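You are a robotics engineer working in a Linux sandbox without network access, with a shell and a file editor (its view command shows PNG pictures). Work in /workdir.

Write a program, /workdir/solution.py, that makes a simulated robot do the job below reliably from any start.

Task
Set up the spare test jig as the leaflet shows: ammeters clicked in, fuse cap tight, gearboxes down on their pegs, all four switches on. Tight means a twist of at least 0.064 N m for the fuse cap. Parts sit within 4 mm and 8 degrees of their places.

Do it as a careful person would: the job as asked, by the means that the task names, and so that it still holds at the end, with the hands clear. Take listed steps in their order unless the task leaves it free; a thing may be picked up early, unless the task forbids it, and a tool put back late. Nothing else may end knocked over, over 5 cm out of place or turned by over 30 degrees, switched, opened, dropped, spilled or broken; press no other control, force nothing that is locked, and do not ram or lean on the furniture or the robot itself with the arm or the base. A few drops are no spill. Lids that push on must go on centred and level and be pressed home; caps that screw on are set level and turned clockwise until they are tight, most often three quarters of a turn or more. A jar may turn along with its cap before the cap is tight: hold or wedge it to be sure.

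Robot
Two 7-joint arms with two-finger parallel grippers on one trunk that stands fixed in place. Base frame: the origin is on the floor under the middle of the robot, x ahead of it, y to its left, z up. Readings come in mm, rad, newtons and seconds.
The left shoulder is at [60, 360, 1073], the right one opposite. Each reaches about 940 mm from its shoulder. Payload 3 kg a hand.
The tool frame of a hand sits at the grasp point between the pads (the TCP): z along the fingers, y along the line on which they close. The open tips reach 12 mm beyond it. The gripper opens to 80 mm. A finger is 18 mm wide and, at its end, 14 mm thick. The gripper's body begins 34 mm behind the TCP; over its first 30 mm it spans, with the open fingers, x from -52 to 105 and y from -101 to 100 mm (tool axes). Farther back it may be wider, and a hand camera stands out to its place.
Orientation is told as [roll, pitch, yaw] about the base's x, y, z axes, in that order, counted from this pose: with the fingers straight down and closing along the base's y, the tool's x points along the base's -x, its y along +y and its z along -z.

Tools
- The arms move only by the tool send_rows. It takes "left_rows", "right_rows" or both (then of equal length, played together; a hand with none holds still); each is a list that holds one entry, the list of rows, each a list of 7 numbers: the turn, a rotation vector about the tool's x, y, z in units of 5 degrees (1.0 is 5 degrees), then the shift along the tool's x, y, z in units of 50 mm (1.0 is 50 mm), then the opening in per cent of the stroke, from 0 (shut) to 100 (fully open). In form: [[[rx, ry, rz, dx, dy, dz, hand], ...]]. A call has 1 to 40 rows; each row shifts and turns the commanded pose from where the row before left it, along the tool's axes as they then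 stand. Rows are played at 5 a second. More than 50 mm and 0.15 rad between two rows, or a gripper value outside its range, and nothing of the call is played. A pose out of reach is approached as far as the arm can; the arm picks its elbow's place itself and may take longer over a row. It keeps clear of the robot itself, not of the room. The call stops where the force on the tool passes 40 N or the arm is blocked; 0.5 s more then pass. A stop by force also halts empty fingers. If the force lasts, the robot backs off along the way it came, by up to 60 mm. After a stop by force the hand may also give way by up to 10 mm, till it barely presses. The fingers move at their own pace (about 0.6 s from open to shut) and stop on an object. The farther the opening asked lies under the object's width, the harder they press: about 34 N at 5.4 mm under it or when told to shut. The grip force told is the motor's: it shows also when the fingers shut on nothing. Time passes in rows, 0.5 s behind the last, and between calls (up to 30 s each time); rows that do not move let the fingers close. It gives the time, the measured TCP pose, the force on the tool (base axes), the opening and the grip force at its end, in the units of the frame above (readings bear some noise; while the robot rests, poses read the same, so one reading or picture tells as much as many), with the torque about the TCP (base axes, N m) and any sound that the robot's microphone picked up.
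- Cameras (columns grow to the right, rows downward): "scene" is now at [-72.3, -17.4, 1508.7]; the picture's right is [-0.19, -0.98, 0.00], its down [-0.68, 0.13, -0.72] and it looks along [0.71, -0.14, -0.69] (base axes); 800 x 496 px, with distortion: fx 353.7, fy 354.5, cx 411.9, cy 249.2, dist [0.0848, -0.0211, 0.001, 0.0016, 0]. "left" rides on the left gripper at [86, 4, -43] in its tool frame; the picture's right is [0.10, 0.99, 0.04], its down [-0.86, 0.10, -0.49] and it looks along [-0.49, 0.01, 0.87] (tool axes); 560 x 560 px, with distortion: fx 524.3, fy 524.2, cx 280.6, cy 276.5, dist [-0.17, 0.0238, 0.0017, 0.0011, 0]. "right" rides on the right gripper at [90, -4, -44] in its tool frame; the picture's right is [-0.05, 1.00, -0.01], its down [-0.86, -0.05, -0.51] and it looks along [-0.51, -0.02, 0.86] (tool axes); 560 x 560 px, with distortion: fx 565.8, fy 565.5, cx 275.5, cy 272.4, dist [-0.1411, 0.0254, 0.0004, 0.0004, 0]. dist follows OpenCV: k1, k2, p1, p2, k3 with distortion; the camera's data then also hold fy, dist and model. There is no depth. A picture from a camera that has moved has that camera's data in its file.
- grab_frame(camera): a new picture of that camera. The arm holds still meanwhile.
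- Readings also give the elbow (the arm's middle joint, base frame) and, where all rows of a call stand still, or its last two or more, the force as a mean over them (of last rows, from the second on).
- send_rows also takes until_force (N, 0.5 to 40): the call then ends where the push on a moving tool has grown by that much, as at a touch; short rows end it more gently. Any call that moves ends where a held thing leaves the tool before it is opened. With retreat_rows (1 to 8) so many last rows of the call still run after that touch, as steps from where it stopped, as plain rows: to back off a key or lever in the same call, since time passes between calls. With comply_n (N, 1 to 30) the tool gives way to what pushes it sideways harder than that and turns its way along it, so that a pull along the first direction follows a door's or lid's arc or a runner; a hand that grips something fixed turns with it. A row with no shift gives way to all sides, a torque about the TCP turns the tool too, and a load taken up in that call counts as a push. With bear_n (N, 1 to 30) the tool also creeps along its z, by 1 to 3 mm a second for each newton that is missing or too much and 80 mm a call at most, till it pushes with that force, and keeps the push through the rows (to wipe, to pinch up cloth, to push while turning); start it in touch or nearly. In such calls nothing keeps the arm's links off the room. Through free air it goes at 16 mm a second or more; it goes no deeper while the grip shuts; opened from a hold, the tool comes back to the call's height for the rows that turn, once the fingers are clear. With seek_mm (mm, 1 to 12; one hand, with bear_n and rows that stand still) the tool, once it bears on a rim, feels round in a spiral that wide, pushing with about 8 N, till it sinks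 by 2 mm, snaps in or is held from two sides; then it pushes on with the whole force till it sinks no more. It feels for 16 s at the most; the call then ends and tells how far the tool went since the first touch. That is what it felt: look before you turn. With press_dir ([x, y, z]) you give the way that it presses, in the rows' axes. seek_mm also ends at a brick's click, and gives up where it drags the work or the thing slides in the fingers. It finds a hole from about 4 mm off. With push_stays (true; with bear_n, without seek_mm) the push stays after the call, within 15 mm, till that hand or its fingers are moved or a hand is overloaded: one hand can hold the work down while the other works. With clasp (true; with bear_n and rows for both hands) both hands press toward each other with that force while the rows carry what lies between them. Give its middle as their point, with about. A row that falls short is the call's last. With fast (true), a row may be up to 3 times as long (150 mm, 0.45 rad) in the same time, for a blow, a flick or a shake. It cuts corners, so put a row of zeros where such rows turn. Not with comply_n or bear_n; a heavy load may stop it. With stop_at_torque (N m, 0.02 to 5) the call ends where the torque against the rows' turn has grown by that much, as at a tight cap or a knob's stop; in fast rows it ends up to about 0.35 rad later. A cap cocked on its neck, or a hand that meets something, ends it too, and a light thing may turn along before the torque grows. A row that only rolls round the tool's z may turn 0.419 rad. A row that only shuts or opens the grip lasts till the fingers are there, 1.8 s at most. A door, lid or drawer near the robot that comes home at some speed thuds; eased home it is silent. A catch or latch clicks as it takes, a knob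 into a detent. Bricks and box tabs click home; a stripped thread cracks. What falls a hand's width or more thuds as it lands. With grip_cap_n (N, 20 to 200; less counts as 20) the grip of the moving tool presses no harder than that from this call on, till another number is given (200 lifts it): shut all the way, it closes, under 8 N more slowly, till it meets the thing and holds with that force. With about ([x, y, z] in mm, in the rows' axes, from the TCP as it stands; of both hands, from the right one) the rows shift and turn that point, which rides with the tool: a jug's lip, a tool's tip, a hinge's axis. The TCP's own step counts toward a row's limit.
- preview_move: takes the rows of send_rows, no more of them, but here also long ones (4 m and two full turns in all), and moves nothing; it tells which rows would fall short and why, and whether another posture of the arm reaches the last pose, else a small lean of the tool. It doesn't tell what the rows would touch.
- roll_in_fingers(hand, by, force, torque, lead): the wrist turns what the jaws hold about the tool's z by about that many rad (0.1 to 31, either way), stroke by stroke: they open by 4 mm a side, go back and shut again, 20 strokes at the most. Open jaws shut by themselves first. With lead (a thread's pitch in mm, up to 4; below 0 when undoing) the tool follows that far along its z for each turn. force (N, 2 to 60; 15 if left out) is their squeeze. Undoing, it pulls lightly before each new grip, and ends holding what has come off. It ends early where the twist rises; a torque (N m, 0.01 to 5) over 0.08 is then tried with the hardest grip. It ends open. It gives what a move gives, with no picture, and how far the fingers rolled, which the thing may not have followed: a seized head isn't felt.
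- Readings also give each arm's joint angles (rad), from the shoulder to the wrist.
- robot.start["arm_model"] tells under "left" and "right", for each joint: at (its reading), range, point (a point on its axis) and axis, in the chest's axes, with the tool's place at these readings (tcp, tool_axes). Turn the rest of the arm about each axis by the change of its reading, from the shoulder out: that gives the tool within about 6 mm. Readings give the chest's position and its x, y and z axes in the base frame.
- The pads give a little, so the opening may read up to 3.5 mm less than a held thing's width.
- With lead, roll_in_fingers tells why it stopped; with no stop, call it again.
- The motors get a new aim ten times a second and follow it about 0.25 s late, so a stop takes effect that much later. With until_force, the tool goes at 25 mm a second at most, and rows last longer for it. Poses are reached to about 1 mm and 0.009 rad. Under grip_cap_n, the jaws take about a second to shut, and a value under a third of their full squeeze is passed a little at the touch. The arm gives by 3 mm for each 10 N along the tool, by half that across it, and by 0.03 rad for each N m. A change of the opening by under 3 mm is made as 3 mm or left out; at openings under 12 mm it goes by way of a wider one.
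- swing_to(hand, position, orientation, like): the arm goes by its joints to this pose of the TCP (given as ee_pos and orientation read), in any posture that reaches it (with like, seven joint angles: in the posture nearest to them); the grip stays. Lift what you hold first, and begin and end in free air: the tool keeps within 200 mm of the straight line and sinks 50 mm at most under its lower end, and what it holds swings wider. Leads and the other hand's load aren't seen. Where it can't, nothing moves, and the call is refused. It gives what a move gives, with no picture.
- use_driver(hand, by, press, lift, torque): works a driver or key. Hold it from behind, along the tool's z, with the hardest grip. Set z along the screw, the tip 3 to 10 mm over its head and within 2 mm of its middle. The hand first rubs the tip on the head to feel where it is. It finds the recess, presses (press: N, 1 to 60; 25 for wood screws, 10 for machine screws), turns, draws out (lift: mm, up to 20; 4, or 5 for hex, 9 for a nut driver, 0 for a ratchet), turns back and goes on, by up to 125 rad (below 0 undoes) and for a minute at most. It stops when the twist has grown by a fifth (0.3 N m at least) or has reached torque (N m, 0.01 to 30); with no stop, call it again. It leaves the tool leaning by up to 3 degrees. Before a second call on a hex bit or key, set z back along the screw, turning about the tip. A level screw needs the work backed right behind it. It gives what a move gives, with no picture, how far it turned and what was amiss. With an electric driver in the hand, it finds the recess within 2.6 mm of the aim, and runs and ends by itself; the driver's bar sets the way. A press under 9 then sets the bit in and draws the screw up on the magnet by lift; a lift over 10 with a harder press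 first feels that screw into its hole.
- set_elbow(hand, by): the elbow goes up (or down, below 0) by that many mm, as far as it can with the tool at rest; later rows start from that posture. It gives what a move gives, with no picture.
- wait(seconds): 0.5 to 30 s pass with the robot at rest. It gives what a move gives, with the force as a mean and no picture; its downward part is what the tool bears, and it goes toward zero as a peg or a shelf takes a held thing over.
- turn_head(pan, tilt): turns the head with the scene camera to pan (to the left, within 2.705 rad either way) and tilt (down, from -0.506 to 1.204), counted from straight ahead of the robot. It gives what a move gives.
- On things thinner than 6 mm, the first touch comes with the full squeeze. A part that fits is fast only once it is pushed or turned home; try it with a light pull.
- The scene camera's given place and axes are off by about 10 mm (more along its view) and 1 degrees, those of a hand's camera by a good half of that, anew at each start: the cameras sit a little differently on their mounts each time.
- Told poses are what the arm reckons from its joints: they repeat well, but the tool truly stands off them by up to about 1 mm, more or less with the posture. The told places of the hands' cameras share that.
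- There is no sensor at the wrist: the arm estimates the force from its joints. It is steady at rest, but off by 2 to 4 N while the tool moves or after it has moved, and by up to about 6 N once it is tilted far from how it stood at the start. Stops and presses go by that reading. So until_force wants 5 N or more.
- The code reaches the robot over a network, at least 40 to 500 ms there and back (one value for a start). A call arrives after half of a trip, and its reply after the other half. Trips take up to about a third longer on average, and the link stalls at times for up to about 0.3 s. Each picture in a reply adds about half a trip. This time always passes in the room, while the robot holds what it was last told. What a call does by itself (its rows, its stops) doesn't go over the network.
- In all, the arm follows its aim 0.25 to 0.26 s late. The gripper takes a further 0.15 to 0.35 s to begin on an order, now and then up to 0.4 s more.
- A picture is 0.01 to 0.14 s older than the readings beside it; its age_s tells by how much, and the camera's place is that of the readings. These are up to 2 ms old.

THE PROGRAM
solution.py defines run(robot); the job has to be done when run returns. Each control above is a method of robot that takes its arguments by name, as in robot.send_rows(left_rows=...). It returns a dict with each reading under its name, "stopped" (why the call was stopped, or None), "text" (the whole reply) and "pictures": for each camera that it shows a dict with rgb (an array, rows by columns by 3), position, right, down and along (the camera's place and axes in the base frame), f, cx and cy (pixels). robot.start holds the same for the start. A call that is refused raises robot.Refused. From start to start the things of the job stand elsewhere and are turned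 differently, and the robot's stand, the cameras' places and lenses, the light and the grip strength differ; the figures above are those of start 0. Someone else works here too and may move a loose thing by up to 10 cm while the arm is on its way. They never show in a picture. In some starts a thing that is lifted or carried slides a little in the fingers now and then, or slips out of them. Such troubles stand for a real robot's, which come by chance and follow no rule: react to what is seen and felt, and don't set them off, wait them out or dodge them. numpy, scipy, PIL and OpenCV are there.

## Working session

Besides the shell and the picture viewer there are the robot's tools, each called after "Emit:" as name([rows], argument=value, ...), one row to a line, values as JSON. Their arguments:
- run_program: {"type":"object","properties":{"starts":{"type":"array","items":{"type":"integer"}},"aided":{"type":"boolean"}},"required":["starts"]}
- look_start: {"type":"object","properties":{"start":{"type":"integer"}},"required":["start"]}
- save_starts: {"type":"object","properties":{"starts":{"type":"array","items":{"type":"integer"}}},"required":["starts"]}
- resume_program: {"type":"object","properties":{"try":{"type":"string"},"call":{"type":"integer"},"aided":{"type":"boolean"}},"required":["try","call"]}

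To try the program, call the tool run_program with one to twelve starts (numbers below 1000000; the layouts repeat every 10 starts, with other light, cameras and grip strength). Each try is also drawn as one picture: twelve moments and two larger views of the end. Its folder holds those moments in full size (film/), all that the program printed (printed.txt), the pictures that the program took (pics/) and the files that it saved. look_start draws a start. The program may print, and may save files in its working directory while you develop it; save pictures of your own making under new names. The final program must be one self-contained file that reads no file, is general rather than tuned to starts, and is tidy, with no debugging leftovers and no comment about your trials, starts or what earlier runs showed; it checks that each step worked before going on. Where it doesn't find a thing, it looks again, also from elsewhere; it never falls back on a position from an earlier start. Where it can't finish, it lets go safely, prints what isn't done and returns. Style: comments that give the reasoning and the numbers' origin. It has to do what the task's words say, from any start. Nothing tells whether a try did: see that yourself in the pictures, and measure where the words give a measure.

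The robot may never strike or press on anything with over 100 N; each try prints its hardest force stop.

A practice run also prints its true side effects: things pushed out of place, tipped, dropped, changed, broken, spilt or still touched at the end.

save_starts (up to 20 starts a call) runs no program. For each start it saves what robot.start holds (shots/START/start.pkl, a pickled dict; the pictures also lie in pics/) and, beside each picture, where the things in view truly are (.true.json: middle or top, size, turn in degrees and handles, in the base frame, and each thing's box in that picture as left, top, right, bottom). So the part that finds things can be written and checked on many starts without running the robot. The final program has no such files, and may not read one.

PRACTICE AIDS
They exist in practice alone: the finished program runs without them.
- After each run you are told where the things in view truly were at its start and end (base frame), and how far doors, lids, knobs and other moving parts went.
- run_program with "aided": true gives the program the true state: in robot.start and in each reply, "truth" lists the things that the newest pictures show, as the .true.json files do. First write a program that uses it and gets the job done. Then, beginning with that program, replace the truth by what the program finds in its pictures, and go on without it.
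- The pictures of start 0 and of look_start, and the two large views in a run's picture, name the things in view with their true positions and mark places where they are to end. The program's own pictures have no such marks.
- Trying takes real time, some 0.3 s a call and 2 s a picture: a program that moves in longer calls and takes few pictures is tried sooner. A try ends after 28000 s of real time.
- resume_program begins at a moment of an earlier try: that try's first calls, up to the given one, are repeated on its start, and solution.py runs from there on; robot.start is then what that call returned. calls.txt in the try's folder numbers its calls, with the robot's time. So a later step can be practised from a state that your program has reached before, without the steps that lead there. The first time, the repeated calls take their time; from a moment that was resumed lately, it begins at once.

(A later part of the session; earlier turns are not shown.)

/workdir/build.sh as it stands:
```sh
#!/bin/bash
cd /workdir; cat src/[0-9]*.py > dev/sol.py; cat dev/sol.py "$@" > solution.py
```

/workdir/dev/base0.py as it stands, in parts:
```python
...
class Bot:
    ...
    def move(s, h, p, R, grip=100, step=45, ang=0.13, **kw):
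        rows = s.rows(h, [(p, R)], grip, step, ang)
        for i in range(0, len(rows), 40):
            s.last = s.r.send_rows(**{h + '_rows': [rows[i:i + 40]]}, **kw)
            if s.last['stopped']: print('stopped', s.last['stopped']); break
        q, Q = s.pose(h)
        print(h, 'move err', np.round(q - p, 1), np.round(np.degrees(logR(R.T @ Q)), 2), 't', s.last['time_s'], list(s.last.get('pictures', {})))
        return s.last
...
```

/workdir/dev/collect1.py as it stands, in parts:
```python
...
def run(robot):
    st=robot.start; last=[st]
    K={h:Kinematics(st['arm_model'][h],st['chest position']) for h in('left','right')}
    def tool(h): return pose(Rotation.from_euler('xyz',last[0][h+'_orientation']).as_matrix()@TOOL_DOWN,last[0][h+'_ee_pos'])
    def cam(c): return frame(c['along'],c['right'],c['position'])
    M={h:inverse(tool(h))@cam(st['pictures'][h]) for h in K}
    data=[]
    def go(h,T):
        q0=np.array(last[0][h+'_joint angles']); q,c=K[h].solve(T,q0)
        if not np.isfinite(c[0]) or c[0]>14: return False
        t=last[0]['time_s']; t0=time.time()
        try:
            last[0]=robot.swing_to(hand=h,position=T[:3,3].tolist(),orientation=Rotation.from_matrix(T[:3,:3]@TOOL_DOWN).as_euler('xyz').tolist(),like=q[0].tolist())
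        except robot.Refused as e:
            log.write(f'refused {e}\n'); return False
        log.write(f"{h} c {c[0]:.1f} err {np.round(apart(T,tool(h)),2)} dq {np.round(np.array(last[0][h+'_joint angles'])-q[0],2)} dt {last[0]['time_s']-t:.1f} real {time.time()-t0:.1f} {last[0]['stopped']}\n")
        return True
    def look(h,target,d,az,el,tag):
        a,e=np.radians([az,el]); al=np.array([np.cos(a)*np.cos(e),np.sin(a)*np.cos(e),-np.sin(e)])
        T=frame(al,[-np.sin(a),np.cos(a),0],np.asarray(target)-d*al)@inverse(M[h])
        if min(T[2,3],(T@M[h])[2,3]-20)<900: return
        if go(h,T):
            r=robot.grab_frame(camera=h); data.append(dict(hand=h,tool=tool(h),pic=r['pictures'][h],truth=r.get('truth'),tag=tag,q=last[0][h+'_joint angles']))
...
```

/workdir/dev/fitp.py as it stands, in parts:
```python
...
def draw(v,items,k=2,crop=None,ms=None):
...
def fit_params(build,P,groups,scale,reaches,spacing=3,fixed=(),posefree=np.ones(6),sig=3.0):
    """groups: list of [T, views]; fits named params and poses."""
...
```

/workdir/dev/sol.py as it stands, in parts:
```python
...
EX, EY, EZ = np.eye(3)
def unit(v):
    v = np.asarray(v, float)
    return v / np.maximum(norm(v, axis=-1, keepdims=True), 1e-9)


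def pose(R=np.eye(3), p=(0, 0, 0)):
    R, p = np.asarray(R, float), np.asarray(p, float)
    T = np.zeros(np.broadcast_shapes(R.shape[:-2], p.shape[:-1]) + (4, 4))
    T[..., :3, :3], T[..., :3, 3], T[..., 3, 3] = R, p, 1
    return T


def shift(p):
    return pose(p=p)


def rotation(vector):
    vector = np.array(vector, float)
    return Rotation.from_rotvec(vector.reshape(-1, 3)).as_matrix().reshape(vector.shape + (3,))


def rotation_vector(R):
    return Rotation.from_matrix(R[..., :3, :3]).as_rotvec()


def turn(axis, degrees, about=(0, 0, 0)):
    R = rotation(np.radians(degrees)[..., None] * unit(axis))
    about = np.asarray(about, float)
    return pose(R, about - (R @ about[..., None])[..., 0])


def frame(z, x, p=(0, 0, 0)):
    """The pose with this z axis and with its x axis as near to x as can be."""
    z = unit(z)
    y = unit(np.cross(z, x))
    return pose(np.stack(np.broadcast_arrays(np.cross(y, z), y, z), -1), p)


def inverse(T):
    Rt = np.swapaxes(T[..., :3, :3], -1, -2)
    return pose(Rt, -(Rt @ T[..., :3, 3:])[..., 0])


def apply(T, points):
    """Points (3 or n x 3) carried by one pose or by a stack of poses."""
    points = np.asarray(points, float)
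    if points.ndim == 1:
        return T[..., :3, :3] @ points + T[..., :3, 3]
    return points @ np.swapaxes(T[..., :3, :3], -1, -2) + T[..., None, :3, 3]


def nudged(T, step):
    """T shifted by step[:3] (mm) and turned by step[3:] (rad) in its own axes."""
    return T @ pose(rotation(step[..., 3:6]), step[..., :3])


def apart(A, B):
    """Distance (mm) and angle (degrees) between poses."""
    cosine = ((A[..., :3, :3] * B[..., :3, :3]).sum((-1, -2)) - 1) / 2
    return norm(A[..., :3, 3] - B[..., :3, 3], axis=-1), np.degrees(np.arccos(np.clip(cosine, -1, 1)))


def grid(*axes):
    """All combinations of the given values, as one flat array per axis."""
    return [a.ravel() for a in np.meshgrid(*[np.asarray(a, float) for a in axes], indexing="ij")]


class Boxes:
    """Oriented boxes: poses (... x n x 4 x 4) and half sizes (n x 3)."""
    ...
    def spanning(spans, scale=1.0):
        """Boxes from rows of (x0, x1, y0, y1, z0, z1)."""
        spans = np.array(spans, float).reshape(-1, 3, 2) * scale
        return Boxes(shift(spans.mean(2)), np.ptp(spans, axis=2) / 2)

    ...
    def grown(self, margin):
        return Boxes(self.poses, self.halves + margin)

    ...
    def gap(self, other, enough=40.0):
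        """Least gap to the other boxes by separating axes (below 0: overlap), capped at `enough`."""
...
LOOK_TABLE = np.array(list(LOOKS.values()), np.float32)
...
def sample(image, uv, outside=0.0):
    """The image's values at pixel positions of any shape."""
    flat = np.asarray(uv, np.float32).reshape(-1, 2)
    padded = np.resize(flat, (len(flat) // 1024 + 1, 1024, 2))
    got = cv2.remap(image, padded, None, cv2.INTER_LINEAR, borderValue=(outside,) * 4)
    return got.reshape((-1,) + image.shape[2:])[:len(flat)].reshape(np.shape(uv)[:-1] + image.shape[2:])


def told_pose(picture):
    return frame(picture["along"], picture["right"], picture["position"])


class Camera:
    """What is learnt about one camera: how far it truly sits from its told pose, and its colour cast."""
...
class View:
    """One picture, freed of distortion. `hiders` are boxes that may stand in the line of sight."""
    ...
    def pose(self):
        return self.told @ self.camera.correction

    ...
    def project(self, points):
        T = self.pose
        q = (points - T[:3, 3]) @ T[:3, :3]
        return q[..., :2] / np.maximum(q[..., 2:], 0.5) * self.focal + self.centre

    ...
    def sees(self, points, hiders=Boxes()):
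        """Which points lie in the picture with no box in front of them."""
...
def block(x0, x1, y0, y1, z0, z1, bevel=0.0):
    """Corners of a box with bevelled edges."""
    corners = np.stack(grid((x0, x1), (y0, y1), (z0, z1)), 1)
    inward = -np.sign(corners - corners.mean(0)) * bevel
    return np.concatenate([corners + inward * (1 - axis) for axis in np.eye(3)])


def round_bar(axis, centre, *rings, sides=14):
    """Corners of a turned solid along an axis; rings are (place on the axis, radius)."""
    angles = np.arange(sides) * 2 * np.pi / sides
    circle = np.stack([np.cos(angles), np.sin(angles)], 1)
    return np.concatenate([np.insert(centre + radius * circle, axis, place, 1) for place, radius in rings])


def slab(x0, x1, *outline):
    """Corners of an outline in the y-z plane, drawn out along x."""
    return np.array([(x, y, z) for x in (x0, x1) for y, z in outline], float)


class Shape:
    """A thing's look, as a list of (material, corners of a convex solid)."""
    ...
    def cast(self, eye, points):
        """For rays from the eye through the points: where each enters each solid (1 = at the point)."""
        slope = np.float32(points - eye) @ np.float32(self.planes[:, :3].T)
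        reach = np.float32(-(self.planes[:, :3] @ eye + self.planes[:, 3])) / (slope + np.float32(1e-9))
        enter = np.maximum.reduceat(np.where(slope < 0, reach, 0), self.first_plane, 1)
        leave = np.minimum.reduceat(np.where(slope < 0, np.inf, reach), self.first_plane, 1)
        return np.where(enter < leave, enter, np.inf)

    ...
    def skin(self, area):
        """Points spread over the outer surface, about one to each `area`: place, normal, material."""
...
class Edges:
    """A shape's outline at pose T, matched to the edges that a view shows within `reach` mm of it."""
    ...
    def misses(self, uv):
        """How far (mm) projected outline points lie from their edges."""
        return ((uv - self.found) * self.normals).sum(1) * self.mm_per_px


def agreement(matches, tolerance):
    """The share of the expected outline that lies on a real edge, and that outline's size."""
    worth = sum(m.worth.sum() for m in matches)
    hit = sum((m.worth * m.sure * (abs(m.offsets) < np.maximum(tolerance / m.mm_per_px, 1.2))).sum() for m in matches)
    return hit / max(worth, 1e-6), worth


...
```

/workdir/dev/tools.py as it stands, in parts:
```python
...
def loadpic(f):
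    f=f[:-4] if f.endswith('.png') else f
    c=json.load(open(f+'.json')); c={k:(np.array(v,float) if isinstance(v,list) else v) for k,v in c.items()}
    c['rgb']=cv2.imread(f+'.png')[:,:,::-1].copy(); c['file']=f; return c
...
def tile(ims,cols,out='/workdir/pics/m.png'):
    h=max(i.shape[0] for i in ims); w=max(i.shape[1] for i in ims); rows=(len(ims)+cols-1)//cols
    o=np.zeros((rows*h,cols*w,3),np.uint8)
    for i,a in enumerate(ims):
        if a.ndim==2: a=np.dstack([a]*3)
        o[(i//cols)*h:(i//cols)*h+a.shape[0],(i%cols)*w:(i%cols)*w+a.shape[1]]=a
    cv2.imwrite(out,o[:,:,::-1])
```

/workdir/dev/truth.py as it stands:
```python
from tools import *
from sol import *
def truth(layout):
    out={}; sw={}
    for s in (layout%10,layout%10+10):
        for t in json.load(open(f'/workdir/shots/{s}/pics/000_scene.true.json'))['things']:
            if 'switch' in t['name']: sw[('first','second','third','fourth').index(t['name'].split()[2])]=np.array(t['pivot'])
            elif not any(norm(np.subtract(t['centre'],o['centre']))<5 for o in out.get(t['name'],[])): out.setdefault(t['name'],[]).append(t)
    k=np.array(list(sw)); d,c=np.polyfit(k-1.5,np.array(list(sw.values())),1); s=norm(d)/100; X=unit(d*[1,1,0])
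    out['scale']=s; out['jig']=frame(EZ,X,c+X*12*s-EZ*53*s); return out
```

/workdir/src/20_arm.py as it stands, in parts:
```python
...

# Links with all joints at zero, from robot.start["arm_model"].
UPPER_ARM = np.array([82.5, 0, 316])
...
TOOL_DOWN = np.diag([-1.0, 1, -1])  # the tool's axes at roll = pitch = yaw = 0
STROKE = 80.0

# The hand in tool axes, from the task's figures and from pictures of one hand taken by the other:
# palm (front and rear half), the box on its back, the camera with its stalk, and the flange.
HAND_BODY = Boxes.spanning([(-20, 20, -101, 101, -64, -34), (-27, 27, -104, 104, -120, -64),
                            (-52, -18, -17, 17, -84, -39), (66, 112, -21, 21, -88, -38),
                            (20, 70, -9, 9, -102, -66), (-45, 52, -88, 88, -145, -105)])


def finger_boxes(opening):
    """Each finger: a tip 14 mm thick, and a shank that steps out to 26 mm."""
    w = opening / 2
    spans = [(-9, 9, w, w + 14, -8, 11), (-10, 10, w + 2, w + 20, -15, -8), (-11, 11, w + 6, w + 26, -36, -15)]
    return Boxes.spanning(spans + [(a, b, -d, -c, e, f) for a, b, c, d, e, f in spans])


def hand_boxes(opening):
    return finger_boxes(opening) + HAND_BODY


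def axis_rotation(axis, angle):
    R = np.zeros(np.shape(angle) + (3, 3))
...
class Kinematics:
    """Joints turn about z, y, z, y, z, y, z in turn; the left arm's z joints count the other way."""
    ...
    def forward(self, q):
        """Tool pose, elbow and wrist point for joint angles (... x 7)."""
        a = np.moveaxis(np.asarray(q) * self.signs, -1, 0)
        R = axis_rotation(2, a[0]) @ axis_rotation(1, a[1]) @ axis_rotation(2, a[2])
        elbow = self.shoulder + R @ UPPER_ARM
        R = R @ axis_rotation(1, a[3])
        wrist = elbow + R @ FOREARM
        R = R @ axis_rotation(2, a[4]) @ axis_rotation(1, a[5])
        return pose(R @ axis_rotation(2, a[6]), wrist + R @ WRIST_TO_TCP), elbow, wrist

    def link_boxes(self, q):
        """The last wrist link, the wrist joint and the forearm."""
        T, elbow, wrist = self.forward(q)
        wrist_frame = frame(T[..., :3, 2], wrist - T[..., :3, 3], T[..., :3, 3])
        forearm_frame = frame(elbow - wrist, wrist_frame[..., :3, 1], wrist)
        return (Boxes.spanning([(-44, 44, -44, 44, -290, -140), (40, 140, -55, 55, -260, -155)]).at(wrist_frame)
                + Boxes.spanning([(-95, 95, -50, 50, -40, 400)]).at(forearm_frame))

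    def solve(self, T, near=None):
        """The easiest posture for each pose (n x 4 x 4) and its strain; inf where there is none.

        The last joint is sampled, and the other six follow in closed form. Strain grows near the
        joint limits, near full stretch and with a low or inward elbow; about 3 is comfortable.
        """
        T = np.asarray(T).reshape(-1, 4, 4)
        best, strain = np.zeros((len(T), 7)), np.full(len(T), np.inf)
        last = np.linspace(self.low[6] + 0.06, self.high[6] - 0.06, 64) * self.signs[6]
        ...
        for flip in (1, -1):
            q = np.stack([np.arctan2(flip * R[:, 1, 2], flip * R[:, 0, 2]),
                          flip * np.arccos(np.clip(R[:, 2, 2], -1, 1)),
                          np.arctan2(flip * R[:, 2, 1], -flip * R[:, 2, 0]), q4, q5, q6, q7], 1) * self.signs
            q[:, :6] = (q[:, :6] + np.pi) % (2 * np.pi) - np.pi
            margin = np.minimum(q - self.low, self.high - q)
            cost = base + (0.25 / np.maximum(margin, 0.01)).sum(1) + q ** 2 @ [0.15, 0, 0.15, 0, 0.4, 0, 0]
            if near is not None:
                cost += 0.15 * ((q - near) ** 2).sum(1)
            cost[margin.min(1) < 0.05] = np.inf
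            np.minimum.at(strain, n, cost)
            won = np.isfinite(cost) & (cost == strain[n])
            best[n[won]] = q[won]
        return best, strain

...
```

View /workdir/pics/m.png

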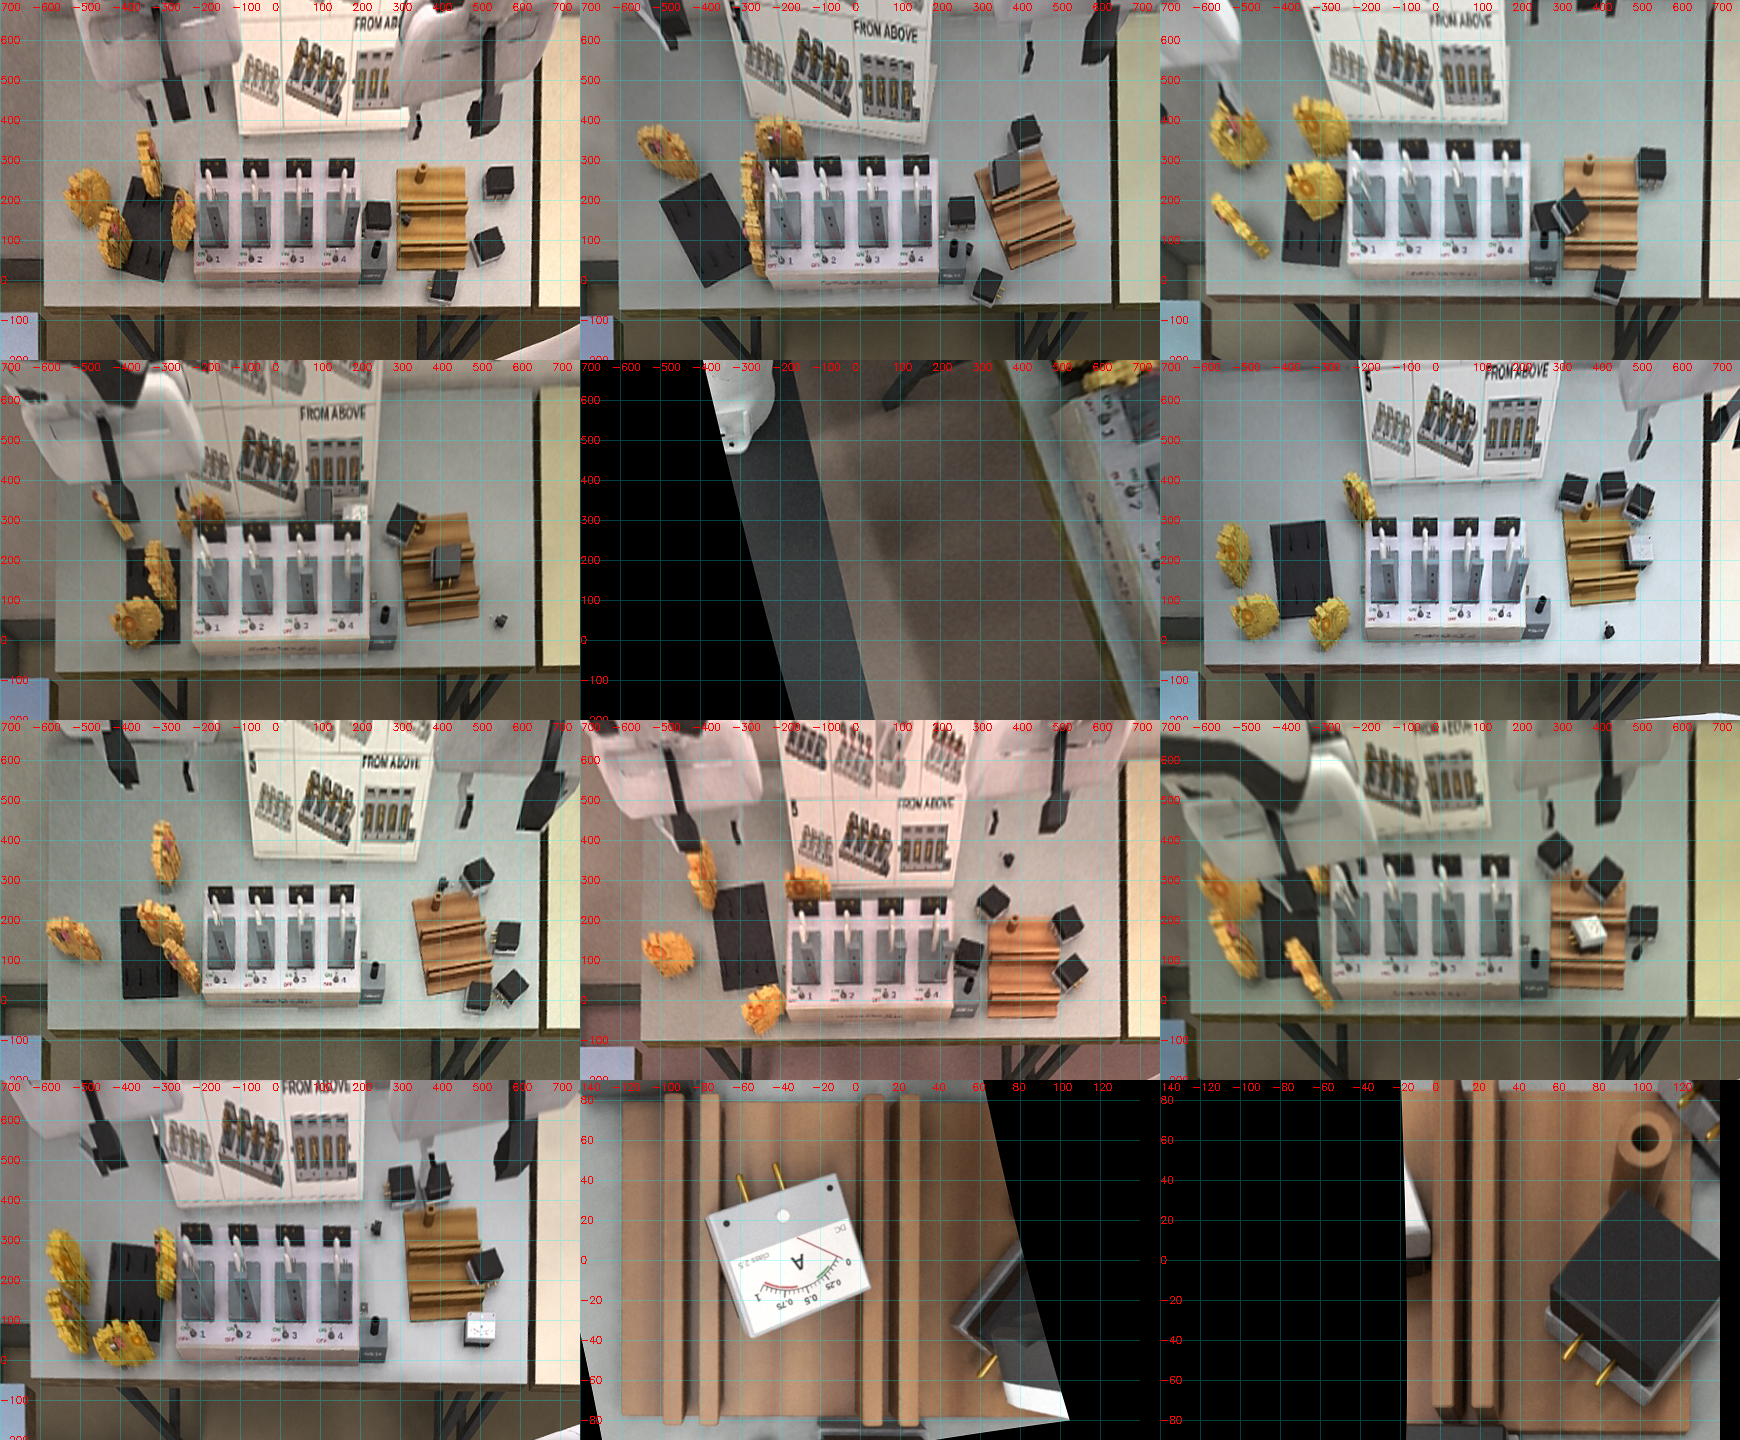

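```bash
cd /workdir
cat > src/40_models.py <<'E'
# ---------------------------------------------------------------------------
# The things of the job. Their measures were taken from calibrated pictures. All are in
# hundredths of the distance between two bays (about 1 mm); that scale is measured anew.
# Jig axes: x along the bays to the right, y from the switches to the back, z up from the bench.
# Each part's axes are those it has when it is in its place.
# ---------------------------------------------------------------------------

BAYS = (-150, -50, 50, 150)
DECK, PLATE_TOP, SOCKET_TOP, NECK_TOP = 44.9, 52.8, 62.4, 69.2
SOCKET_Y, PIN_X, PEGS_Y = 204.4, 9.5, (101.9, 134.9)
NECK = (231.8, 11.0)
SWITCH_PIVOT = np.array([-12.0, 0, 53])  # from the middle of its bay


def jig_solids():
    solids = [("beige", block(-200.3, 200.3, -29.1, 232, 0, DECK - 0.2, 2)),
              ("white", block(-195.1, 195.1, -20.5, 230.3, DECK - 0.2, DECK)),
              ("slate", block(200, 261.9, -20.9, 43.4, 0, DECK, 2)),
              ("black", round_bar(2, NECK, (DECK, 9.45), (NECK_TOP, 9.45)))]
    for x in BAYS:
        solids += [("slate", block(x - 34.6, x + 34.1, 27.4, 150.7, DECK, PLATE_TOP, 1)),
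                   ("slate", block(x + 4.2, x + 29.8, 29.3, 42.4, PLATE_TOP, 128.1, 1.5)),
                   ("black", block(x - 29.8, x + 29.8, 192.6, 216.3, DECK, SOCKET_TOP))]
        solids += [("white", round_bar(2, (x, y), (PLATE_TOP, 6.1), (101.3, 6.1), (105.4, 3.5))) for y in PEGS_Y]
        solids += [("brass", round_bar(2, (x + dx, SOCKET_Y), (SOCKET_TOP, 4.2), (SOCKET_TOP + 0.2, 4.2)))
                   for dx in (-PIN_X, PIN_X)]
    return solids


def jig_spans():
    """The case, its lugs, the fuse block and neck; per bay plate, post, wires, socket, switch, pegs."""
    spans = [(-200.3, 200.3, -29, 232, 0, DECK), (-220, 220, 90, 114, 0, 5), (200, 262, -21, 43.4, 0, DECK),
             (NECK[0] - 9, NECK[0] + 9, NECK[1] - 9, NECK[1] + 9, DECK, NECK_TOP)]
    for x in BAYS:
        spans += [(x - 34.6, x + 34.1, 27, 151, DECK, PLATE_TOP), (x + 4, x + 30, 29, 42.5, PLATE_TOP, 128),
                  (x + 14, x + 21, 42, 82, 117, 119), (x - 30, x + 30, 192.6, 216.3, DECK, SOCKET_TOP),
                  (x - 18, x - 6, -9, 9, DECK, 76)]
        spans += [(x - 6, x + 6, y - 6, y + 6, PLATE_TOP, 105) for y in PEGS_Y]
    return spans


def ammeter_solids():
    """Case, bezel, dial and pins; the origin lies between the pins' roots."""
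    return [("black", block(-29.7, 29.7, -2.5, 13.4, 0.3, 54.5, 1.9)),
            ("bezel", block(-32, 32, -14.6, -1.5, 0, 58.2, 1.4)),
            ("white", block(-30.2, 30.2, -14.7, -14.6, 22.2, 56.3))] + [
        ("brass", round_bar(2, (x, 0), (0.3, 2), (-12.2, 2), (-13.7, 1.1), sides=8)) for x in (-PIN_X, PIN_X)]


def cap_solids():
    """Knob, threaded stem and fuse; the origin is the middle of the knob's underside."""
    return [("black", round_bar(2, (0, 0), (0, 10.35), (14.7, 10.35))),
            ("black", round_bar(2, (0, 0), (-7.9, 5.4), (0, 5.4))),
            ("steel", round_bar(2, (0, 0), (-22.3, 2.4), (-7.9, 2.4), sides=8))]


def gearbox_solids():
    """Foot, housing, two top blocks, wheel cover, motor cover, motor, gears, crank and screw lugs."""
    housing = [(-8.4, 4.8), (-24.6, 10.7), (-45.3, 15.5), (-53.2, 32.2), (-54.4, 45.3), (-43.5, 58.2),
               (-29.5, 71.6), (-9.9, 74.3), (40.3, 62), (54.2, 57.4), (50.1, 35.7)]
    lugs = [(-50, 35.7), (-43.5, 60.1), (-21.3, 70), (-2.5, 72.1), (45.6, 63.7), (49.5, 39.6), (-35.5, 13.1),
            (-16.6, 7.7)]
    return [("yellow", block(-13.1, 13.1, -8.3, 46.6, 0, 35)), ("yellow", slab(-9.7, 9.7, *housing)),
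            ("yellow", block(-13.2, 13.2, 8.3, 23, 66, 78)), ("yellow", block(-8.6, 8.6, 37.5, 44.8, 62, 70.5)),
            ("yellow", round_bar(0, (-23.5, 39.1), (0, 24.7), (-12.7, 24.7), (-15.9, 18.2))),
            ("yellow", block(8, 22.6, -27.9, -18.1, 48.1, 64.5)),
            ("steel", round_bar(1, (17.3, 58.7), (-18.1, 5.4), (-8, 5.4), sides=10)),
            ("orange", round_bar(0, (18.5, 55.6), (-13.2, 15), (-9.7, 15))),
            ("orange", round_bar(0, (36, 48.7), (9.7, 12.7), (13.1, 12.7))),
            ("pink", round_bar(0, (3.5, 60.1), (16.4, 8.5), (19.4, 8.5), sides=10)),
            ("pink", block(9.7, 16, -6.5, 11.5, 66.1, 69.7))] + [
        ("yellow", round_bar(0, lug, (-13.1, 4.3), (13.1, 4.3), sides=8)) for lug in lugs]


E
cat > src/50_hand.py <<'E'
# ---------------------------------------------------------------------------
# Moving: one hand with its arm and camera.
# ---------------------------------------------------------------------------

class Setback(Exception):
    """A step didn't work; the caller looks again and tries anew."""


class Hand:
    def __init__(self, cell, name):
        self.cell, self.name = cell, name
        start = cell.robot.start
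        self.arm = Kinematics(start["arm_model"][name], start["chest position"])
        self.camera = Camera()
        self.told_mounts = [inverse(self.tool) @ told_pose(start["pictures"][name])]
        self.opening = self.width
        self.load = None  # the part in the fingers
        self.load_pose = None  # and its pose in tool axes
        # Beside the head camera's view of the bench and out of the other arm's way.
        self.rest = pose(TOOL_DOWN, self.arm.shoulder + [320, self.arm.side * 200, 50])

    @property
    def other(self):
        return next(hand for hand in self.cell.hands if hand is not self)

    def reading(self, what):
        return np.array(self.cell.readings[f"{self.name}_{what}"], float)

    @property
    def tool(self):
        return pose(Rotation.from_euler("xyz", self.reading("orientation")).as_matrix() @ TOOL_DOWN,
                    self.reading("ee_pos"))

    @property
    def joints(self):
        return self.reading("joint angles")

    @property
    def width(self):
        return float(self.reading("gripper_width"))

    @property
    def force(self):
        return self.reading("contact_force")

    @property
    def told_mount(self):
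        mean = np.mean(self.told_mounts, 0)
        return frame(mean[:3, 2], mean[:3, 0], mean[:3, 3])

    @property
    def mount(self):
        """The camera's pose in tool axes."""
        return self.told_mount @ self.camera.correction

    @property
    def body(self):
        """The hand without its fingers, in tool axes."""
        return HAND_BODY + CAMERA_CASE.at(self.mount)

    def boxes(self):
        """The hand as it is now, with its load, in tool axes."""
        boxes = finger_boxes(self.width) + self.body
        return boxes + self.load.kind.boxes.at(self.load_pose) if self.load else boxes

    def room_taken(self):
        return self.boxes().at(self.tool) + self.arm.link_boxes(self.joints)

    # -- rows ---------------------------------------------------------------

    def play(self, rows, **options):
        return self.cell.call("send_rows", **{self.name + "_rows": [rows]}, **options)

    def rows_along(self, path, step=40.0, step_angle=0.12):
        """Rows from the measured pose through the poses of the path."""
        rows, T = [], self.tool
        for goal in path:
            spin, way = rotation_vector(inverse(T) @ goal), goal[:3, 3] - T[:3, 3]
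            count = int(max(norm(way) / step, norm(spin) / step_angle)) + 1
            for k in range(count):
                R = T[:3, :3] @ rotation(spin * k / count)
                rows.append(np.r_[np.degrees(spin) / count / 5, way @ R / count / 50,
                                  100 * self.opening / STROKE].tolist())
            T = goal
        return rows

    def glide(self, *path, step=40.0, step_angle=0.12, **options):
        """Move in straight lines through the poses. Gives why it stopped, or None."""
        rows = self.rows_along(path, step, step_angle)
        for first in range(0, len(rows), 40):
            stopped = self.play(rows[first:first + 40], **options)["stopped"]
            if stopped:
                return stopped
        return None

    def hold_still(self, rows=1, **options):
        return self.play([[0, 0, 0, 0, 0, 0, 100 * self.opening / STROKE]] * rows, **options)

    def grip(self, opening, **options):
        self.opening = float(np.clip(opening, 0, STROKE))
        self.hold_still(**options)

    # -- free air -----------------------------------------------------------

    def room_at(self, q, obstacles):
        """Least gap between the obstacles and this arm with hand and load, for postures q."""
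        return (self.boxes().at(self.arm.forward(q)[0]) + self.arm.link_boxes(q)).gap(obstacles)

    def route(self, start, goal, obstacles):
        """Postures that lead clear from start to goal by straight swings of the joints, or None.

        The stations are both ends raised or drawn back and some high places; legs are checked lazily.
        """
        ends = self.arm.forward(np.array([start, goal]))[0]
        nodes = [start, goal]
        for T, q in zip(ends, (start, goal)):
            inward = unit((self.arm.shoulder - T[:3, 3]) * [1, 1, 0])
            moves = [-60 * T[:3, 2], -140 * T[:3, 2], 70 * EZ, 120 * EZ + 60 * inward, 200 * EZ + 150 * inward,
                     100 * EZ + 150 * self.arm.side * EY]
            found, strain = self.arm.solve(shift(moves) @ T, q)
            nodes += list(found[np.isfinite(strain)])
        rest = self.arm.solve(self.rest)[0][0]
        nodes = np.array(nodes + [rest, (2 * rest + start + goal) / 4])
        lengths = abs(nodes[:, None] - nodes).max(2) + 0.6
        # 25 mm all along, except that near an end the gap may shrink to what it is there.
        needs = np.r_[np.minimum(self.room_at(nodes[:2], obstacles) - 2, 25), np.full(len(nodes) - 2, 25.0)]
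        checked = set()
        while True:
            total, before = dijkstra(lengths, indices=0, return_predecessors=True)
            if not np.isfinite(total[1]):
                return None
            order = [1]
            while order[0]:
                order.insert(0, before[order[0]])
            for a, b in zip(order, order[1:]):
                if (a, b) in checked:
                    continue
                q = np.linspace(nodes[a], nodes[b], int(lengths[a, b] * 20))
                need = np.minimum(needs[a] + 80 * abs(q - q[0]).max(1), needs[b] + 80 * abs(q - q[-1]).max(1))
                if (self.room_at(q, obstacles) < np.minimum(need, 25)).any():
                    lengths[a, b] = lengths[b, a] = np.inf
                    break
                checked.add((a, b))
            else:
                return nodes[order]

    def swing(self, q):
        T = self.arm.forward(q)[0]
        orientation = Rotation.from_matrix(T[:3, :3] @ TOOL_DOWN).as_euler("xyz")
        try:
            return self.cell.call("swing_to", hand=self.name, position=T[:3, 3].tolist(),
                                  orientation=orientation.tolist(), like=q.tolist())["stopped"]
        except self.cell.robot.Refused:
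            count = int(abs(q - self.joints).max() * 10) + 2
            return self.glide(*self.arm.forward(np.linspace(self.joints, q, count)[1:])[0])

    def travel(self, T, near=None):
        """Go through free air to the pose T, in a posture like `near`."""
        goal, strain = self.arm.solve(T, self.joints if near is None else near, 0.15 if near is None else 3.0)
        if not np.isfinite(strain[0]):
            raise Setback("a pose is out of reach")
        stations = self.route(self.joints, goal[0], self.cell.obstacles() + self.other.room_taken())
        if stations is None and not self.other.load and not self.other.resting and T is not self.rest:
            self.other.park()
            stations = self.route(self.joints, goal[0], self.cell.obstacles() + self.other.room_taken())
        if stations is None:
            raise Setback("no clear way to a pose")
        for q in stations[1:]:
            stopped = self.swing(q)
            if stopped:
                raise Setback(f"stopped on the way: {stopped}")
        distance, angle = apart(self.tool, T)
        if distance > 6 or angle > 3:
            raise Setback("the arm fell short of a pose")

    @property
    def resting(self):
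        return apart(self.tool, self.rest)[0] < 20

    def park(self):
        if not self.resting:
            self.travel(self.rest)

    # -- pictures -----------------------------------------------------------

    def snap(self):
        picture = self.cell.robot.grab_frame(camera=self.name)["pictures"][self.name]
        self.told_mounts.append(inverse(self.tool) @ told_pose(picture))
        fingers = [finger_boxes(hand.width).grown(2).at(hand.tool) for hand in self.cell.hands]
        other = self.other
        return View(picture, self.camera,
                    fingers[0] + fingers[1] + other.body.grown(3).at(other.tool) + other.arm.link_boxes(other.joints))

    def look_at(self, target, distance, bearing, dip, unlike=()):
        """A picture of the target from as near the wished side as the arm gets with a free sight.

        bearing is the direction of view about z and dip its slope, in degrees. It keeps away from
        the directions of the views in `unlike`. Gives None if there is no such place.
        """
        bearings, dips, distances, rolls = grid(bearing + np.arange(-75, 76, 15), np.arange(10, 86, 7.5),
                                                distance * np.array([0.85, 1, 1.25, 1.6]), (-40, 0, 40))
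        sights = turn(EZ, bearings) @ turn(EY, dips)
        along = sights[:, :3, 0]
        cameras = frame(along, sights[:, :3, 1], target - along * distances[:, None]) @ turn(EZ, rolls)
        wished = (turn(EZ, bearing) @ turn(EY, dip))[:3, 0]
        cost = (12 * np.arccos(np.clip(along @ wished, -1, 1)) + 10 * abs(np.log(distances / distance))
                + abs(rolls) / 20 + abs(bearings - bearing) / 60)
        for view in unlike:
            cost += 30 * np.maximum(0.6 - np.arccos(np.clip(along @ unit(target - view.eye), -1, 1)), 0)
        tools = cameras @ inverse(self.mount)
        obstacles = self.cell.obstacles() + self.other.room_taken()
        hiders = self.cell.fixtures() + self.other.body.at(self.other.tool) + self.other.arm.link_boxes(self.other.joints)
        for length in np.unique(distances):
            beam = Boxes.spanning([(-8, 8, -8, 8, 0, length - 45)]).at(cameras[distances == length])
            cost[distances == length] += 15 * (beam.gap(hiders, 1) < 0)
        q, strain = self.arm.solve(tools, self.joints)
        best = np.argsort(cost + strain)[:120]
        best = best[np.isfinite(strain[best])]
        for k in best[self.room_at(q[best], obstacles) > 30][:3]:
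            try:
                self.travel(tools[k], q[k])
                return self.snap()
            except Setback:
                continue
        return None


E
python3 - <<'E'
s=open('src/20_arm.py').read()
s=s.replace('''# palm (front and rear half), the box on its back, the camera with its stalk, and the flange.
HAND_BODY = Boxes.spanning([(-20, 20, -101, 101, -64, -34), (-27, 27, -104, 104, -120, -64),
                            (-52, -18, -17, 17, -84, -39), (66, 112, -21, 21, -88, -38),
                            (20, 70, -9, 9, -102, -66), (-45, 52, -88, 88, -145, -105)])
''','''# palm (front and rear half), the box on its back, the camera's stalk, and the flange.
HAND_BODY = Boxes.spanning([(-20, 20, -101, 101, -64, -34), (-27, 27, -104, 104, -120, -64),
                            (-52, -18, -17, 17, -84, -39), (20, 90, -9, 9, -102, -64),
                            (-45, 52, -88, 88, -145, -105)])
CAMERA_CASE = Boxes.spanning([(-15, 15, -15, 15, -33, 0)])  # in the camera's own axes
''').replace('''def hand_boxes(opening):
    return finger_boxes(opening) + HAND_BODY


''','').replace('def solve(self, T, near=None):','def solve(self, T, near=None, pull=0.15):').replace('cost += 0.15 * ((q - near)','cost += pull * ((q - near)')
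open('src/20_arm.py','w').write(s)
s=open('src/50_hand.py').read()
s=s.replace('self.opening = self.width','self.opening = min(self.width, STROKE)')
open('src/50_hand.py','w').write(s)
E
cat > src/45_jig.py <<'E'
# ---------------------------------------------------------------------------
# Finding the jig, which also serves to calibrate the cameras.
# ---------------------------------------------------------------------------

USUAL_BENCH_HEIGHT = 740.0  # only a first guess for the search; the true height is fitted


class Jig:
    def __init__(self, T, scale):
        self.T, self.scale = T, scale
        self.shape = Shape(jig_solids(), scale, 4.0)
        self.boxes = Boxes.spanning(jig_spans(), scale).at(T)
        self.bench = T[2, 3]
        self.bearing = np.degrees(np.arctan2(T[1, 1], T[0, 1]))  # of the look from its front to its back

    def at(self, x, y, z):
        """The pose with the jig's axes at a place given in model measures."""
        return self.T @ shift(self.scale * np.array([x, y, z], float))

    def point(self, x, y, z):
        """A place given in mm along the jig's axes."""
        return apply(self.T, [x, y, z])


def spot_jig(view):
    """Match the jig's plan (white deck, grey plates, black sockets) against a view laid flat."""
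    cell = 4.0
    level = USUAL_BENCH_HEIGHT + PLATE_TOP
    xs, ys = np.arange(200, 1300, cell), np.arange(-1000, 1000, cell)
    ground = np.stack(np.broadcast_arrays(xs[:, None], ys, level), -1)
    flat = sample(view.look[..., 0], view.project(ground), 1.0)
    offsets = np.stack(np.meshgrid(*[np.arange(-72, 73) * cell] * 2, indexing="ij"), -1)
    best = (-1, None, None)
    for yaw, scale in zip(*grid(np.arange(-126, -53, 3), np.arange(0.88, 1.17, 0.035))):
        axes = turn(EZ, yaw)
        x, y = np.moveaxis(offsets @ axes[:2, :2] / scale + [0, 105], -1, 0)
        from_bay = abs(x % 100 - 50)
        inside = (abs(x) < 196) & (y > -24) & (y < 232)
        plan = 1.0 - 0.5 * ((from_bay < 34) & (y > 24) & (y < 150)) - 0.9 * ((from_bay < 30) & (y > 186) & (y < 224))
        plan = cv2.GaussianBlur(np.float32(plan), (0, 0), 0.8)
        match = np.nan_to_num(cv2.matchTemplate(flat, plan, cv2.TM_CCOEFF_NORMED, mask=np.uint8(inside)), posinf=0)
        match[match > 1] = 0
        i, j = np.unravel_index(match.argmax(), match.shape)
        if match[i, j] > best[0]:
            middle = shift([xs[i + 72], ys[j + 72], USUAL_BENCH_HEIGHT])
            best = (match[i, j], middle @ axes @ shift([0, -105 * scale, 0]), scale)
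    return Jig(*best[1:]) if best[0] > 0.45 else None


def slide_onto(jig, view, reach):
    """The level shift of the jig under which its light and dark surfaces best match the view."""
    points, normals, material = jig.shape.skin(90)
    eye = apply(inverse(jig.T), view.eye)
    seen = (((eye - points) * normals).sum(1) > 0) & (points[:, 2] > DECK * jig.scale - 1)
    seen[seen] = jig.shape.cast(eye, points[seen]).min(1) > 0.999
    seen &= view.sees(apply(jig.T, points))
    points, expected = apply(jig.T, points[seen]), LOOK_TABLE[material[seen], 0]
    if len(points) < 100:
        return points[:0], np.zeros(3)
    steps = np.arange(-reach, reach + 1, 3)
    shifts = np.stack(grid(steps, steps, [0]), 1)
    found = sample(view.look[..., 0], view.project(points + shifts[:, None]), np.nan)
    found = np.nan_to_num(found - np.nanmean(found, 1, keepdims=True))
    return points, shifts[(unit(found) @ (expected - expected.mean())).argmax()]


def calibrate(jig, views, rough=False):
    """Fit the jig's place, turn and scale together with the cameras' corrections."""
    cameras = list({id(view.camera): view.camera for view in views}.values())
    # A camera is said to be off by some mm and tenths of a degree.
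    usual_error = np.tile([8.0, 8, 8, 0.015, 0.015, 0.015], len(cameras))

    def solve(misses, softness):
        first = np.concatenate([np.r_[c.correction[:3, 3], rotation_vector(c.correction)] for c in cameras])

        def placed(x):
            for camera, step in zip(cameras, (x[5:] * usual_error).reshape(-1, 6)):
                camera.correction = nudged(np.eye(4), step)
            return jig.T @ shift(x[:3]) @ turn(EZ, x[3] / 4), 1 + x[4] / 200

        fit = least_squares(lambda x: np.r_[misses(*placed(x)), softness * x[5:], x[:5] / 100],
                            np.r_[np.zeros(5), first / usual_error], loss="cauchy", f_scale=softness, max_nfev=15)
        T, growth = placed(fit.x)
        return Jig(T, jig.scale * growth)

    for reach in (42, 18) if rough else ():
        slid = [(view, *slide_onto(jig, view, reach)) for view in views]
        pairs = [(view, apply(inverse(jig.T), points[::40]), view.project(points[::40] + step))
                 for view, points, step in slid]
        jig = solve(lambda T, growth: np.concatenate(
            [(view.project(apply(T, points * growth)) - uv).ravel() for view, points, uv in pairs]), 8)
    for reach in (8, 6, 4, 3, 2, 1.2) if rough else (2, 1.2, 1):
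        matches = [Edges(jig.shape, jig.T, view, reach) for view in views]
        jig = solve(lambda T, growth: np.concatenate(
            [np.sqrt(m.worth * m.sure) * m.misses(m.view.project(apply(T, m.points * growth)))
             / np.maximum(m.mm_per_px / 0.6, 1) for m in matches]), 0.3 * reach)
    return jig, [agreement([m], 0.8)[0] for m in matches]


def bench_colour(jig, views):
    """The bench top's colour in these views: the commonest one beside the jig."""
    x, y, z = grid(np.r_[-560:-220:8, 280:580:8], np.arange(-20, 420, 8), [0])
    spots = apply(jig.T, np.c_[x, y, z])
    colours = np.concatenate([sample(view.rgb, view.project(spots[view.sees(spots, jig.boxes)])) for view in views])
    logs = np.log(colours + 1.0)
    if len(logs) < 200:
        return None
    traits = np.c_[logs[:, 1] / 0.2, (logs[:, 0] - logs[:, 2]) / 0.06]
    tries = traits[::len(traits) // 200]
    alike = norm(tries[:, None] - traits, axis=2) < 1
    return np.median(colours[alike[(alike.sum(1) * np.exp(0.2 * tries[:, 0])).argmax()]], 0)


E
cat > src/60_cell.py <<'E'
# ---------------------------------------------------------------------------
# The robot at the bench, and what it knows of the things there.
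# ---------------------------------------------------------------------------

# The trunk with the head, and the pillars that carry the shoulders, in the base frame.
TRUNK = Boxes.spanning([(-300, 60, -200, 200, 0, 1650), (-100, 170, -480, 480, 0, 1000)])


class Cell:
    def __init__(self, robot):
        self.robot, self.readings = robot, robot.start
        self.hands = [Hand(self, "left"), Hand(self, "right")]
        self.head = Camera()
        self.jig = None
        self.leaflet = None
        self.holder = None
        self.parts = []
        self.surveyed = False

    def call(self, control, **arguments):
        self.readings = getattr(self.robot, control)(**arguments)
        return self.readings

    def fixtures(self):
        """Boxes round what stays where it is: bench, jig and leaflet."""
        if not self.jig:
            return Boxes.spanning([(350, 1500, -1500, 1500, 0, USUAL_BENCH_HEIGHT + 150)])
        # The bench begins at most 100 mm before the switches; the next bench has tall things on it.
        boxes = Boxes.spanning([(-1500, 1500, -100, 900, -60, 0), (740, 1500, -100, 900, 0, 140),
                                (700, 1500, 230, 900, 0, 330)]).at(self.jig.T) + self.jig.boxes
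        return boxes + (self.leaflet or Boxes.spanning([(-330, 380, 290, 600, 0, 310)]).at(self.jig.T))

    def obstacles(self, without=()):
        boxes = self.fixtures() + TRUNK
        if self.jig and not self.surveyed:
            boxes += Boxes.spanning([(-650, 650, -100, 450, 0, 100)]).at(self.jig.T)
        return boxes

    def head_view(self):
        return View(self.robot.grab_frame(camera="scene")["pictures"]["scene"], self.head,
                    self.hands[0].room_taken() + self.hands[1].room_taken())

    def find_jig(self):
        for hand in self.hands:
            hand.park()
        pan, tilt = self.readings["head pan, tilt"]
        for other_pan in (pan + 0.5, pan - 0.5, pan):
            overview = self.head_view()
            self.jig = spot_jig(overview)
            if self.jig:
                break
            self.call("turn_head", pan=other_pan, tilt=tilt)
        else:
            raise Setback("the jig isn't to be seen")
        return overview

    def survey(self):
        overview = self.find_jig()
        views = []
        # Target (x, y), distance, bearing and dip of the right hand's pictures; the left mirrors them.
        tour = [(400, 60, 480, -30, 62), (400, 290, 480, -25, 62), (120, 130, 300, -50, 55), (60, 200, 460, 0, 70),
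                (130, 90, 280, 5, 78), (110, 170, 280, 35, 48), (150, 270, 380, 70, 62), (400, 290, 460, 35, 62),
                (400, 60, 460, 45, 62)]
        for hand in self.hands:
            mirror = -hand.arm.side
            for x, y, distance, bearing, dip in tour:
                view = hand.look_at(self.jig.point(mirror * x, y, 50), distance, self.jig.bearing + mirror * bearing, dip)
                views += [view] if view else []
        return overview, views
E
cat > dev/collect2.py <<'E'
import pickle, time
def run(robot):
    recs=[]; g=robot.grab_frame; t0=time.time()
    cell=Cell(robot); vi=View.__init__
    def init(self,picture,camera,hiders=Boxes()):
        vi(self,picture,camera,hiders); recs.append(dict(pic=picture,cam=[cell.hands[0].camera,cell.hands[1].camera,cell.head].index(camera),hiders=(hiders.poses,hiders.halves),readings={k:v for k,v in cell.readings.items() if k!='pictures'}))
    View.__init__=init
    ov,views=cell.survey()
    print(len(views),cell.jig.T[:3,3].round(),round(cell.jig.scale,3),round(time.time()-t0))
    pickle.dump(dict(start=dict(robot.start),recs=recs),open('data.pkl','wb'))
E
./build.sh dev/collect2.py; cd dev; sed -i "s/    k=np.array(list(sw))/    if len(sw)<2:\n        for f in glob.glob(f'\/workdir\/shots\/*{layout%10}\/pics\/*.true.json'):\n            for t in json.load(open(f))['things']:\n                if 'switch' in t['name']: sw[('first','second','third','fourth').index(t['name'].split()[2])]=np.array(t['pivot'])\n    k=np.array(list(sw))/" truth.py; python3 - <<'E'
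from truth import *
import time
for s in range(20):
    t=truth(s); t0=time.time(); j=spot_jig(View(loadpic(f'../shots/{s}/pics/000_scene'),Camera()))
    print(s,None if j is None else ((j.T[:3,3]-t['jig'][:3,3]).round(),apart(j.T,t['jig'])[1].round(1),round(j.scale-t['scale'],3)),round(time.time()-t0,1))
E
```

```text
0 (array([-4., -5.,  4.]), np.float64(1.0), np.float64(-0.003)) 4.7
1 (array([-29.,   4.,   5.]), np.float64(0.2), np.float64(-0.03)) 4.6
2 (array([ 7., -4., -0.]), np.float64(0.4), np.float64(0.004)) 4.6
3 (array([ 11., -23.,   5.]), np.float64(0.8), np.float64(0.023)) 4.6
4 (array([239.,  74., 522.]), np.float64(70.8), np.float64(-2.199)) 4.6
5 (array([-20.,  -4.,  -8.]), np.float64(0.6), np.float64(0.017)) 4.6
6 (array([-17.,   5.,   5.]), np.float64(0.1), np.float64(-0.016)) 4.7
7 (array([-14., -19.,   8.]), np.float64(0.1), np.float64(-0.02)) 4.6
8 (array([27., 11., -4.]), np.float64(0.1), np.float64(0.042)) 4.6
9 (array([-11.,  19.,  -6.]), np.float64(1.0), np.float64(-0.002)) 4.6
10 (array([ 4., -1.,  4.]), np.float64(1.0), np.float64(-0.003)) 4.6
11 (array([3., 3., 5.]), np.float64(2.8), np.float64(0.005)) 4.6
12 (array([ 31., -11.,  -0.]), np.float64(0.4), np.float64(0.039)) 4.7
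13 (array([-13., -11.,   5.]), np.float64(0.8), np.float64(-0.012)) 4.7
14 (array([243.,  86., 522.]), np.float64(70.8), np.float64(-2.199)) 4.6
15 (array([ 21., -19.,  -8.]), np.float64(0.6), np.float64(0.052)) 4.6
16 (array([-5., -8.,  5.]), np.float64(0.1), np.float64(0.019)) 4.6
17 (array([-38., -19.,   8.]), np.float64(0.1), np.float64(-0.02)) 4.6
18 (array([43., 15., -4.]), np.float64(0.1), np.float64(0.042)) 4.6
19 (array([29., 12., -6.]), np.float64(1.0), np.float64(0.033)) 4.8/workdir/dev/truth.py:13: RankWarning: Polyfit may be poorly conditioned
  k=np.array(list(sw)); d,c=np.polyfit(k-1.5,np.array(list(sw.values())),1); s=norm(d)/100; X=unit(d*[1,1,0])
/workdir/dev/truth.py:13: RankWarning: Polyfit may be poorly conditioned
  k=np.array(list(sw)); d,c=np.polyfit(k-1.5,np.array(list(sw.values())),1); s=norm(d)/100; X=unit(d*[1,1,0])
```

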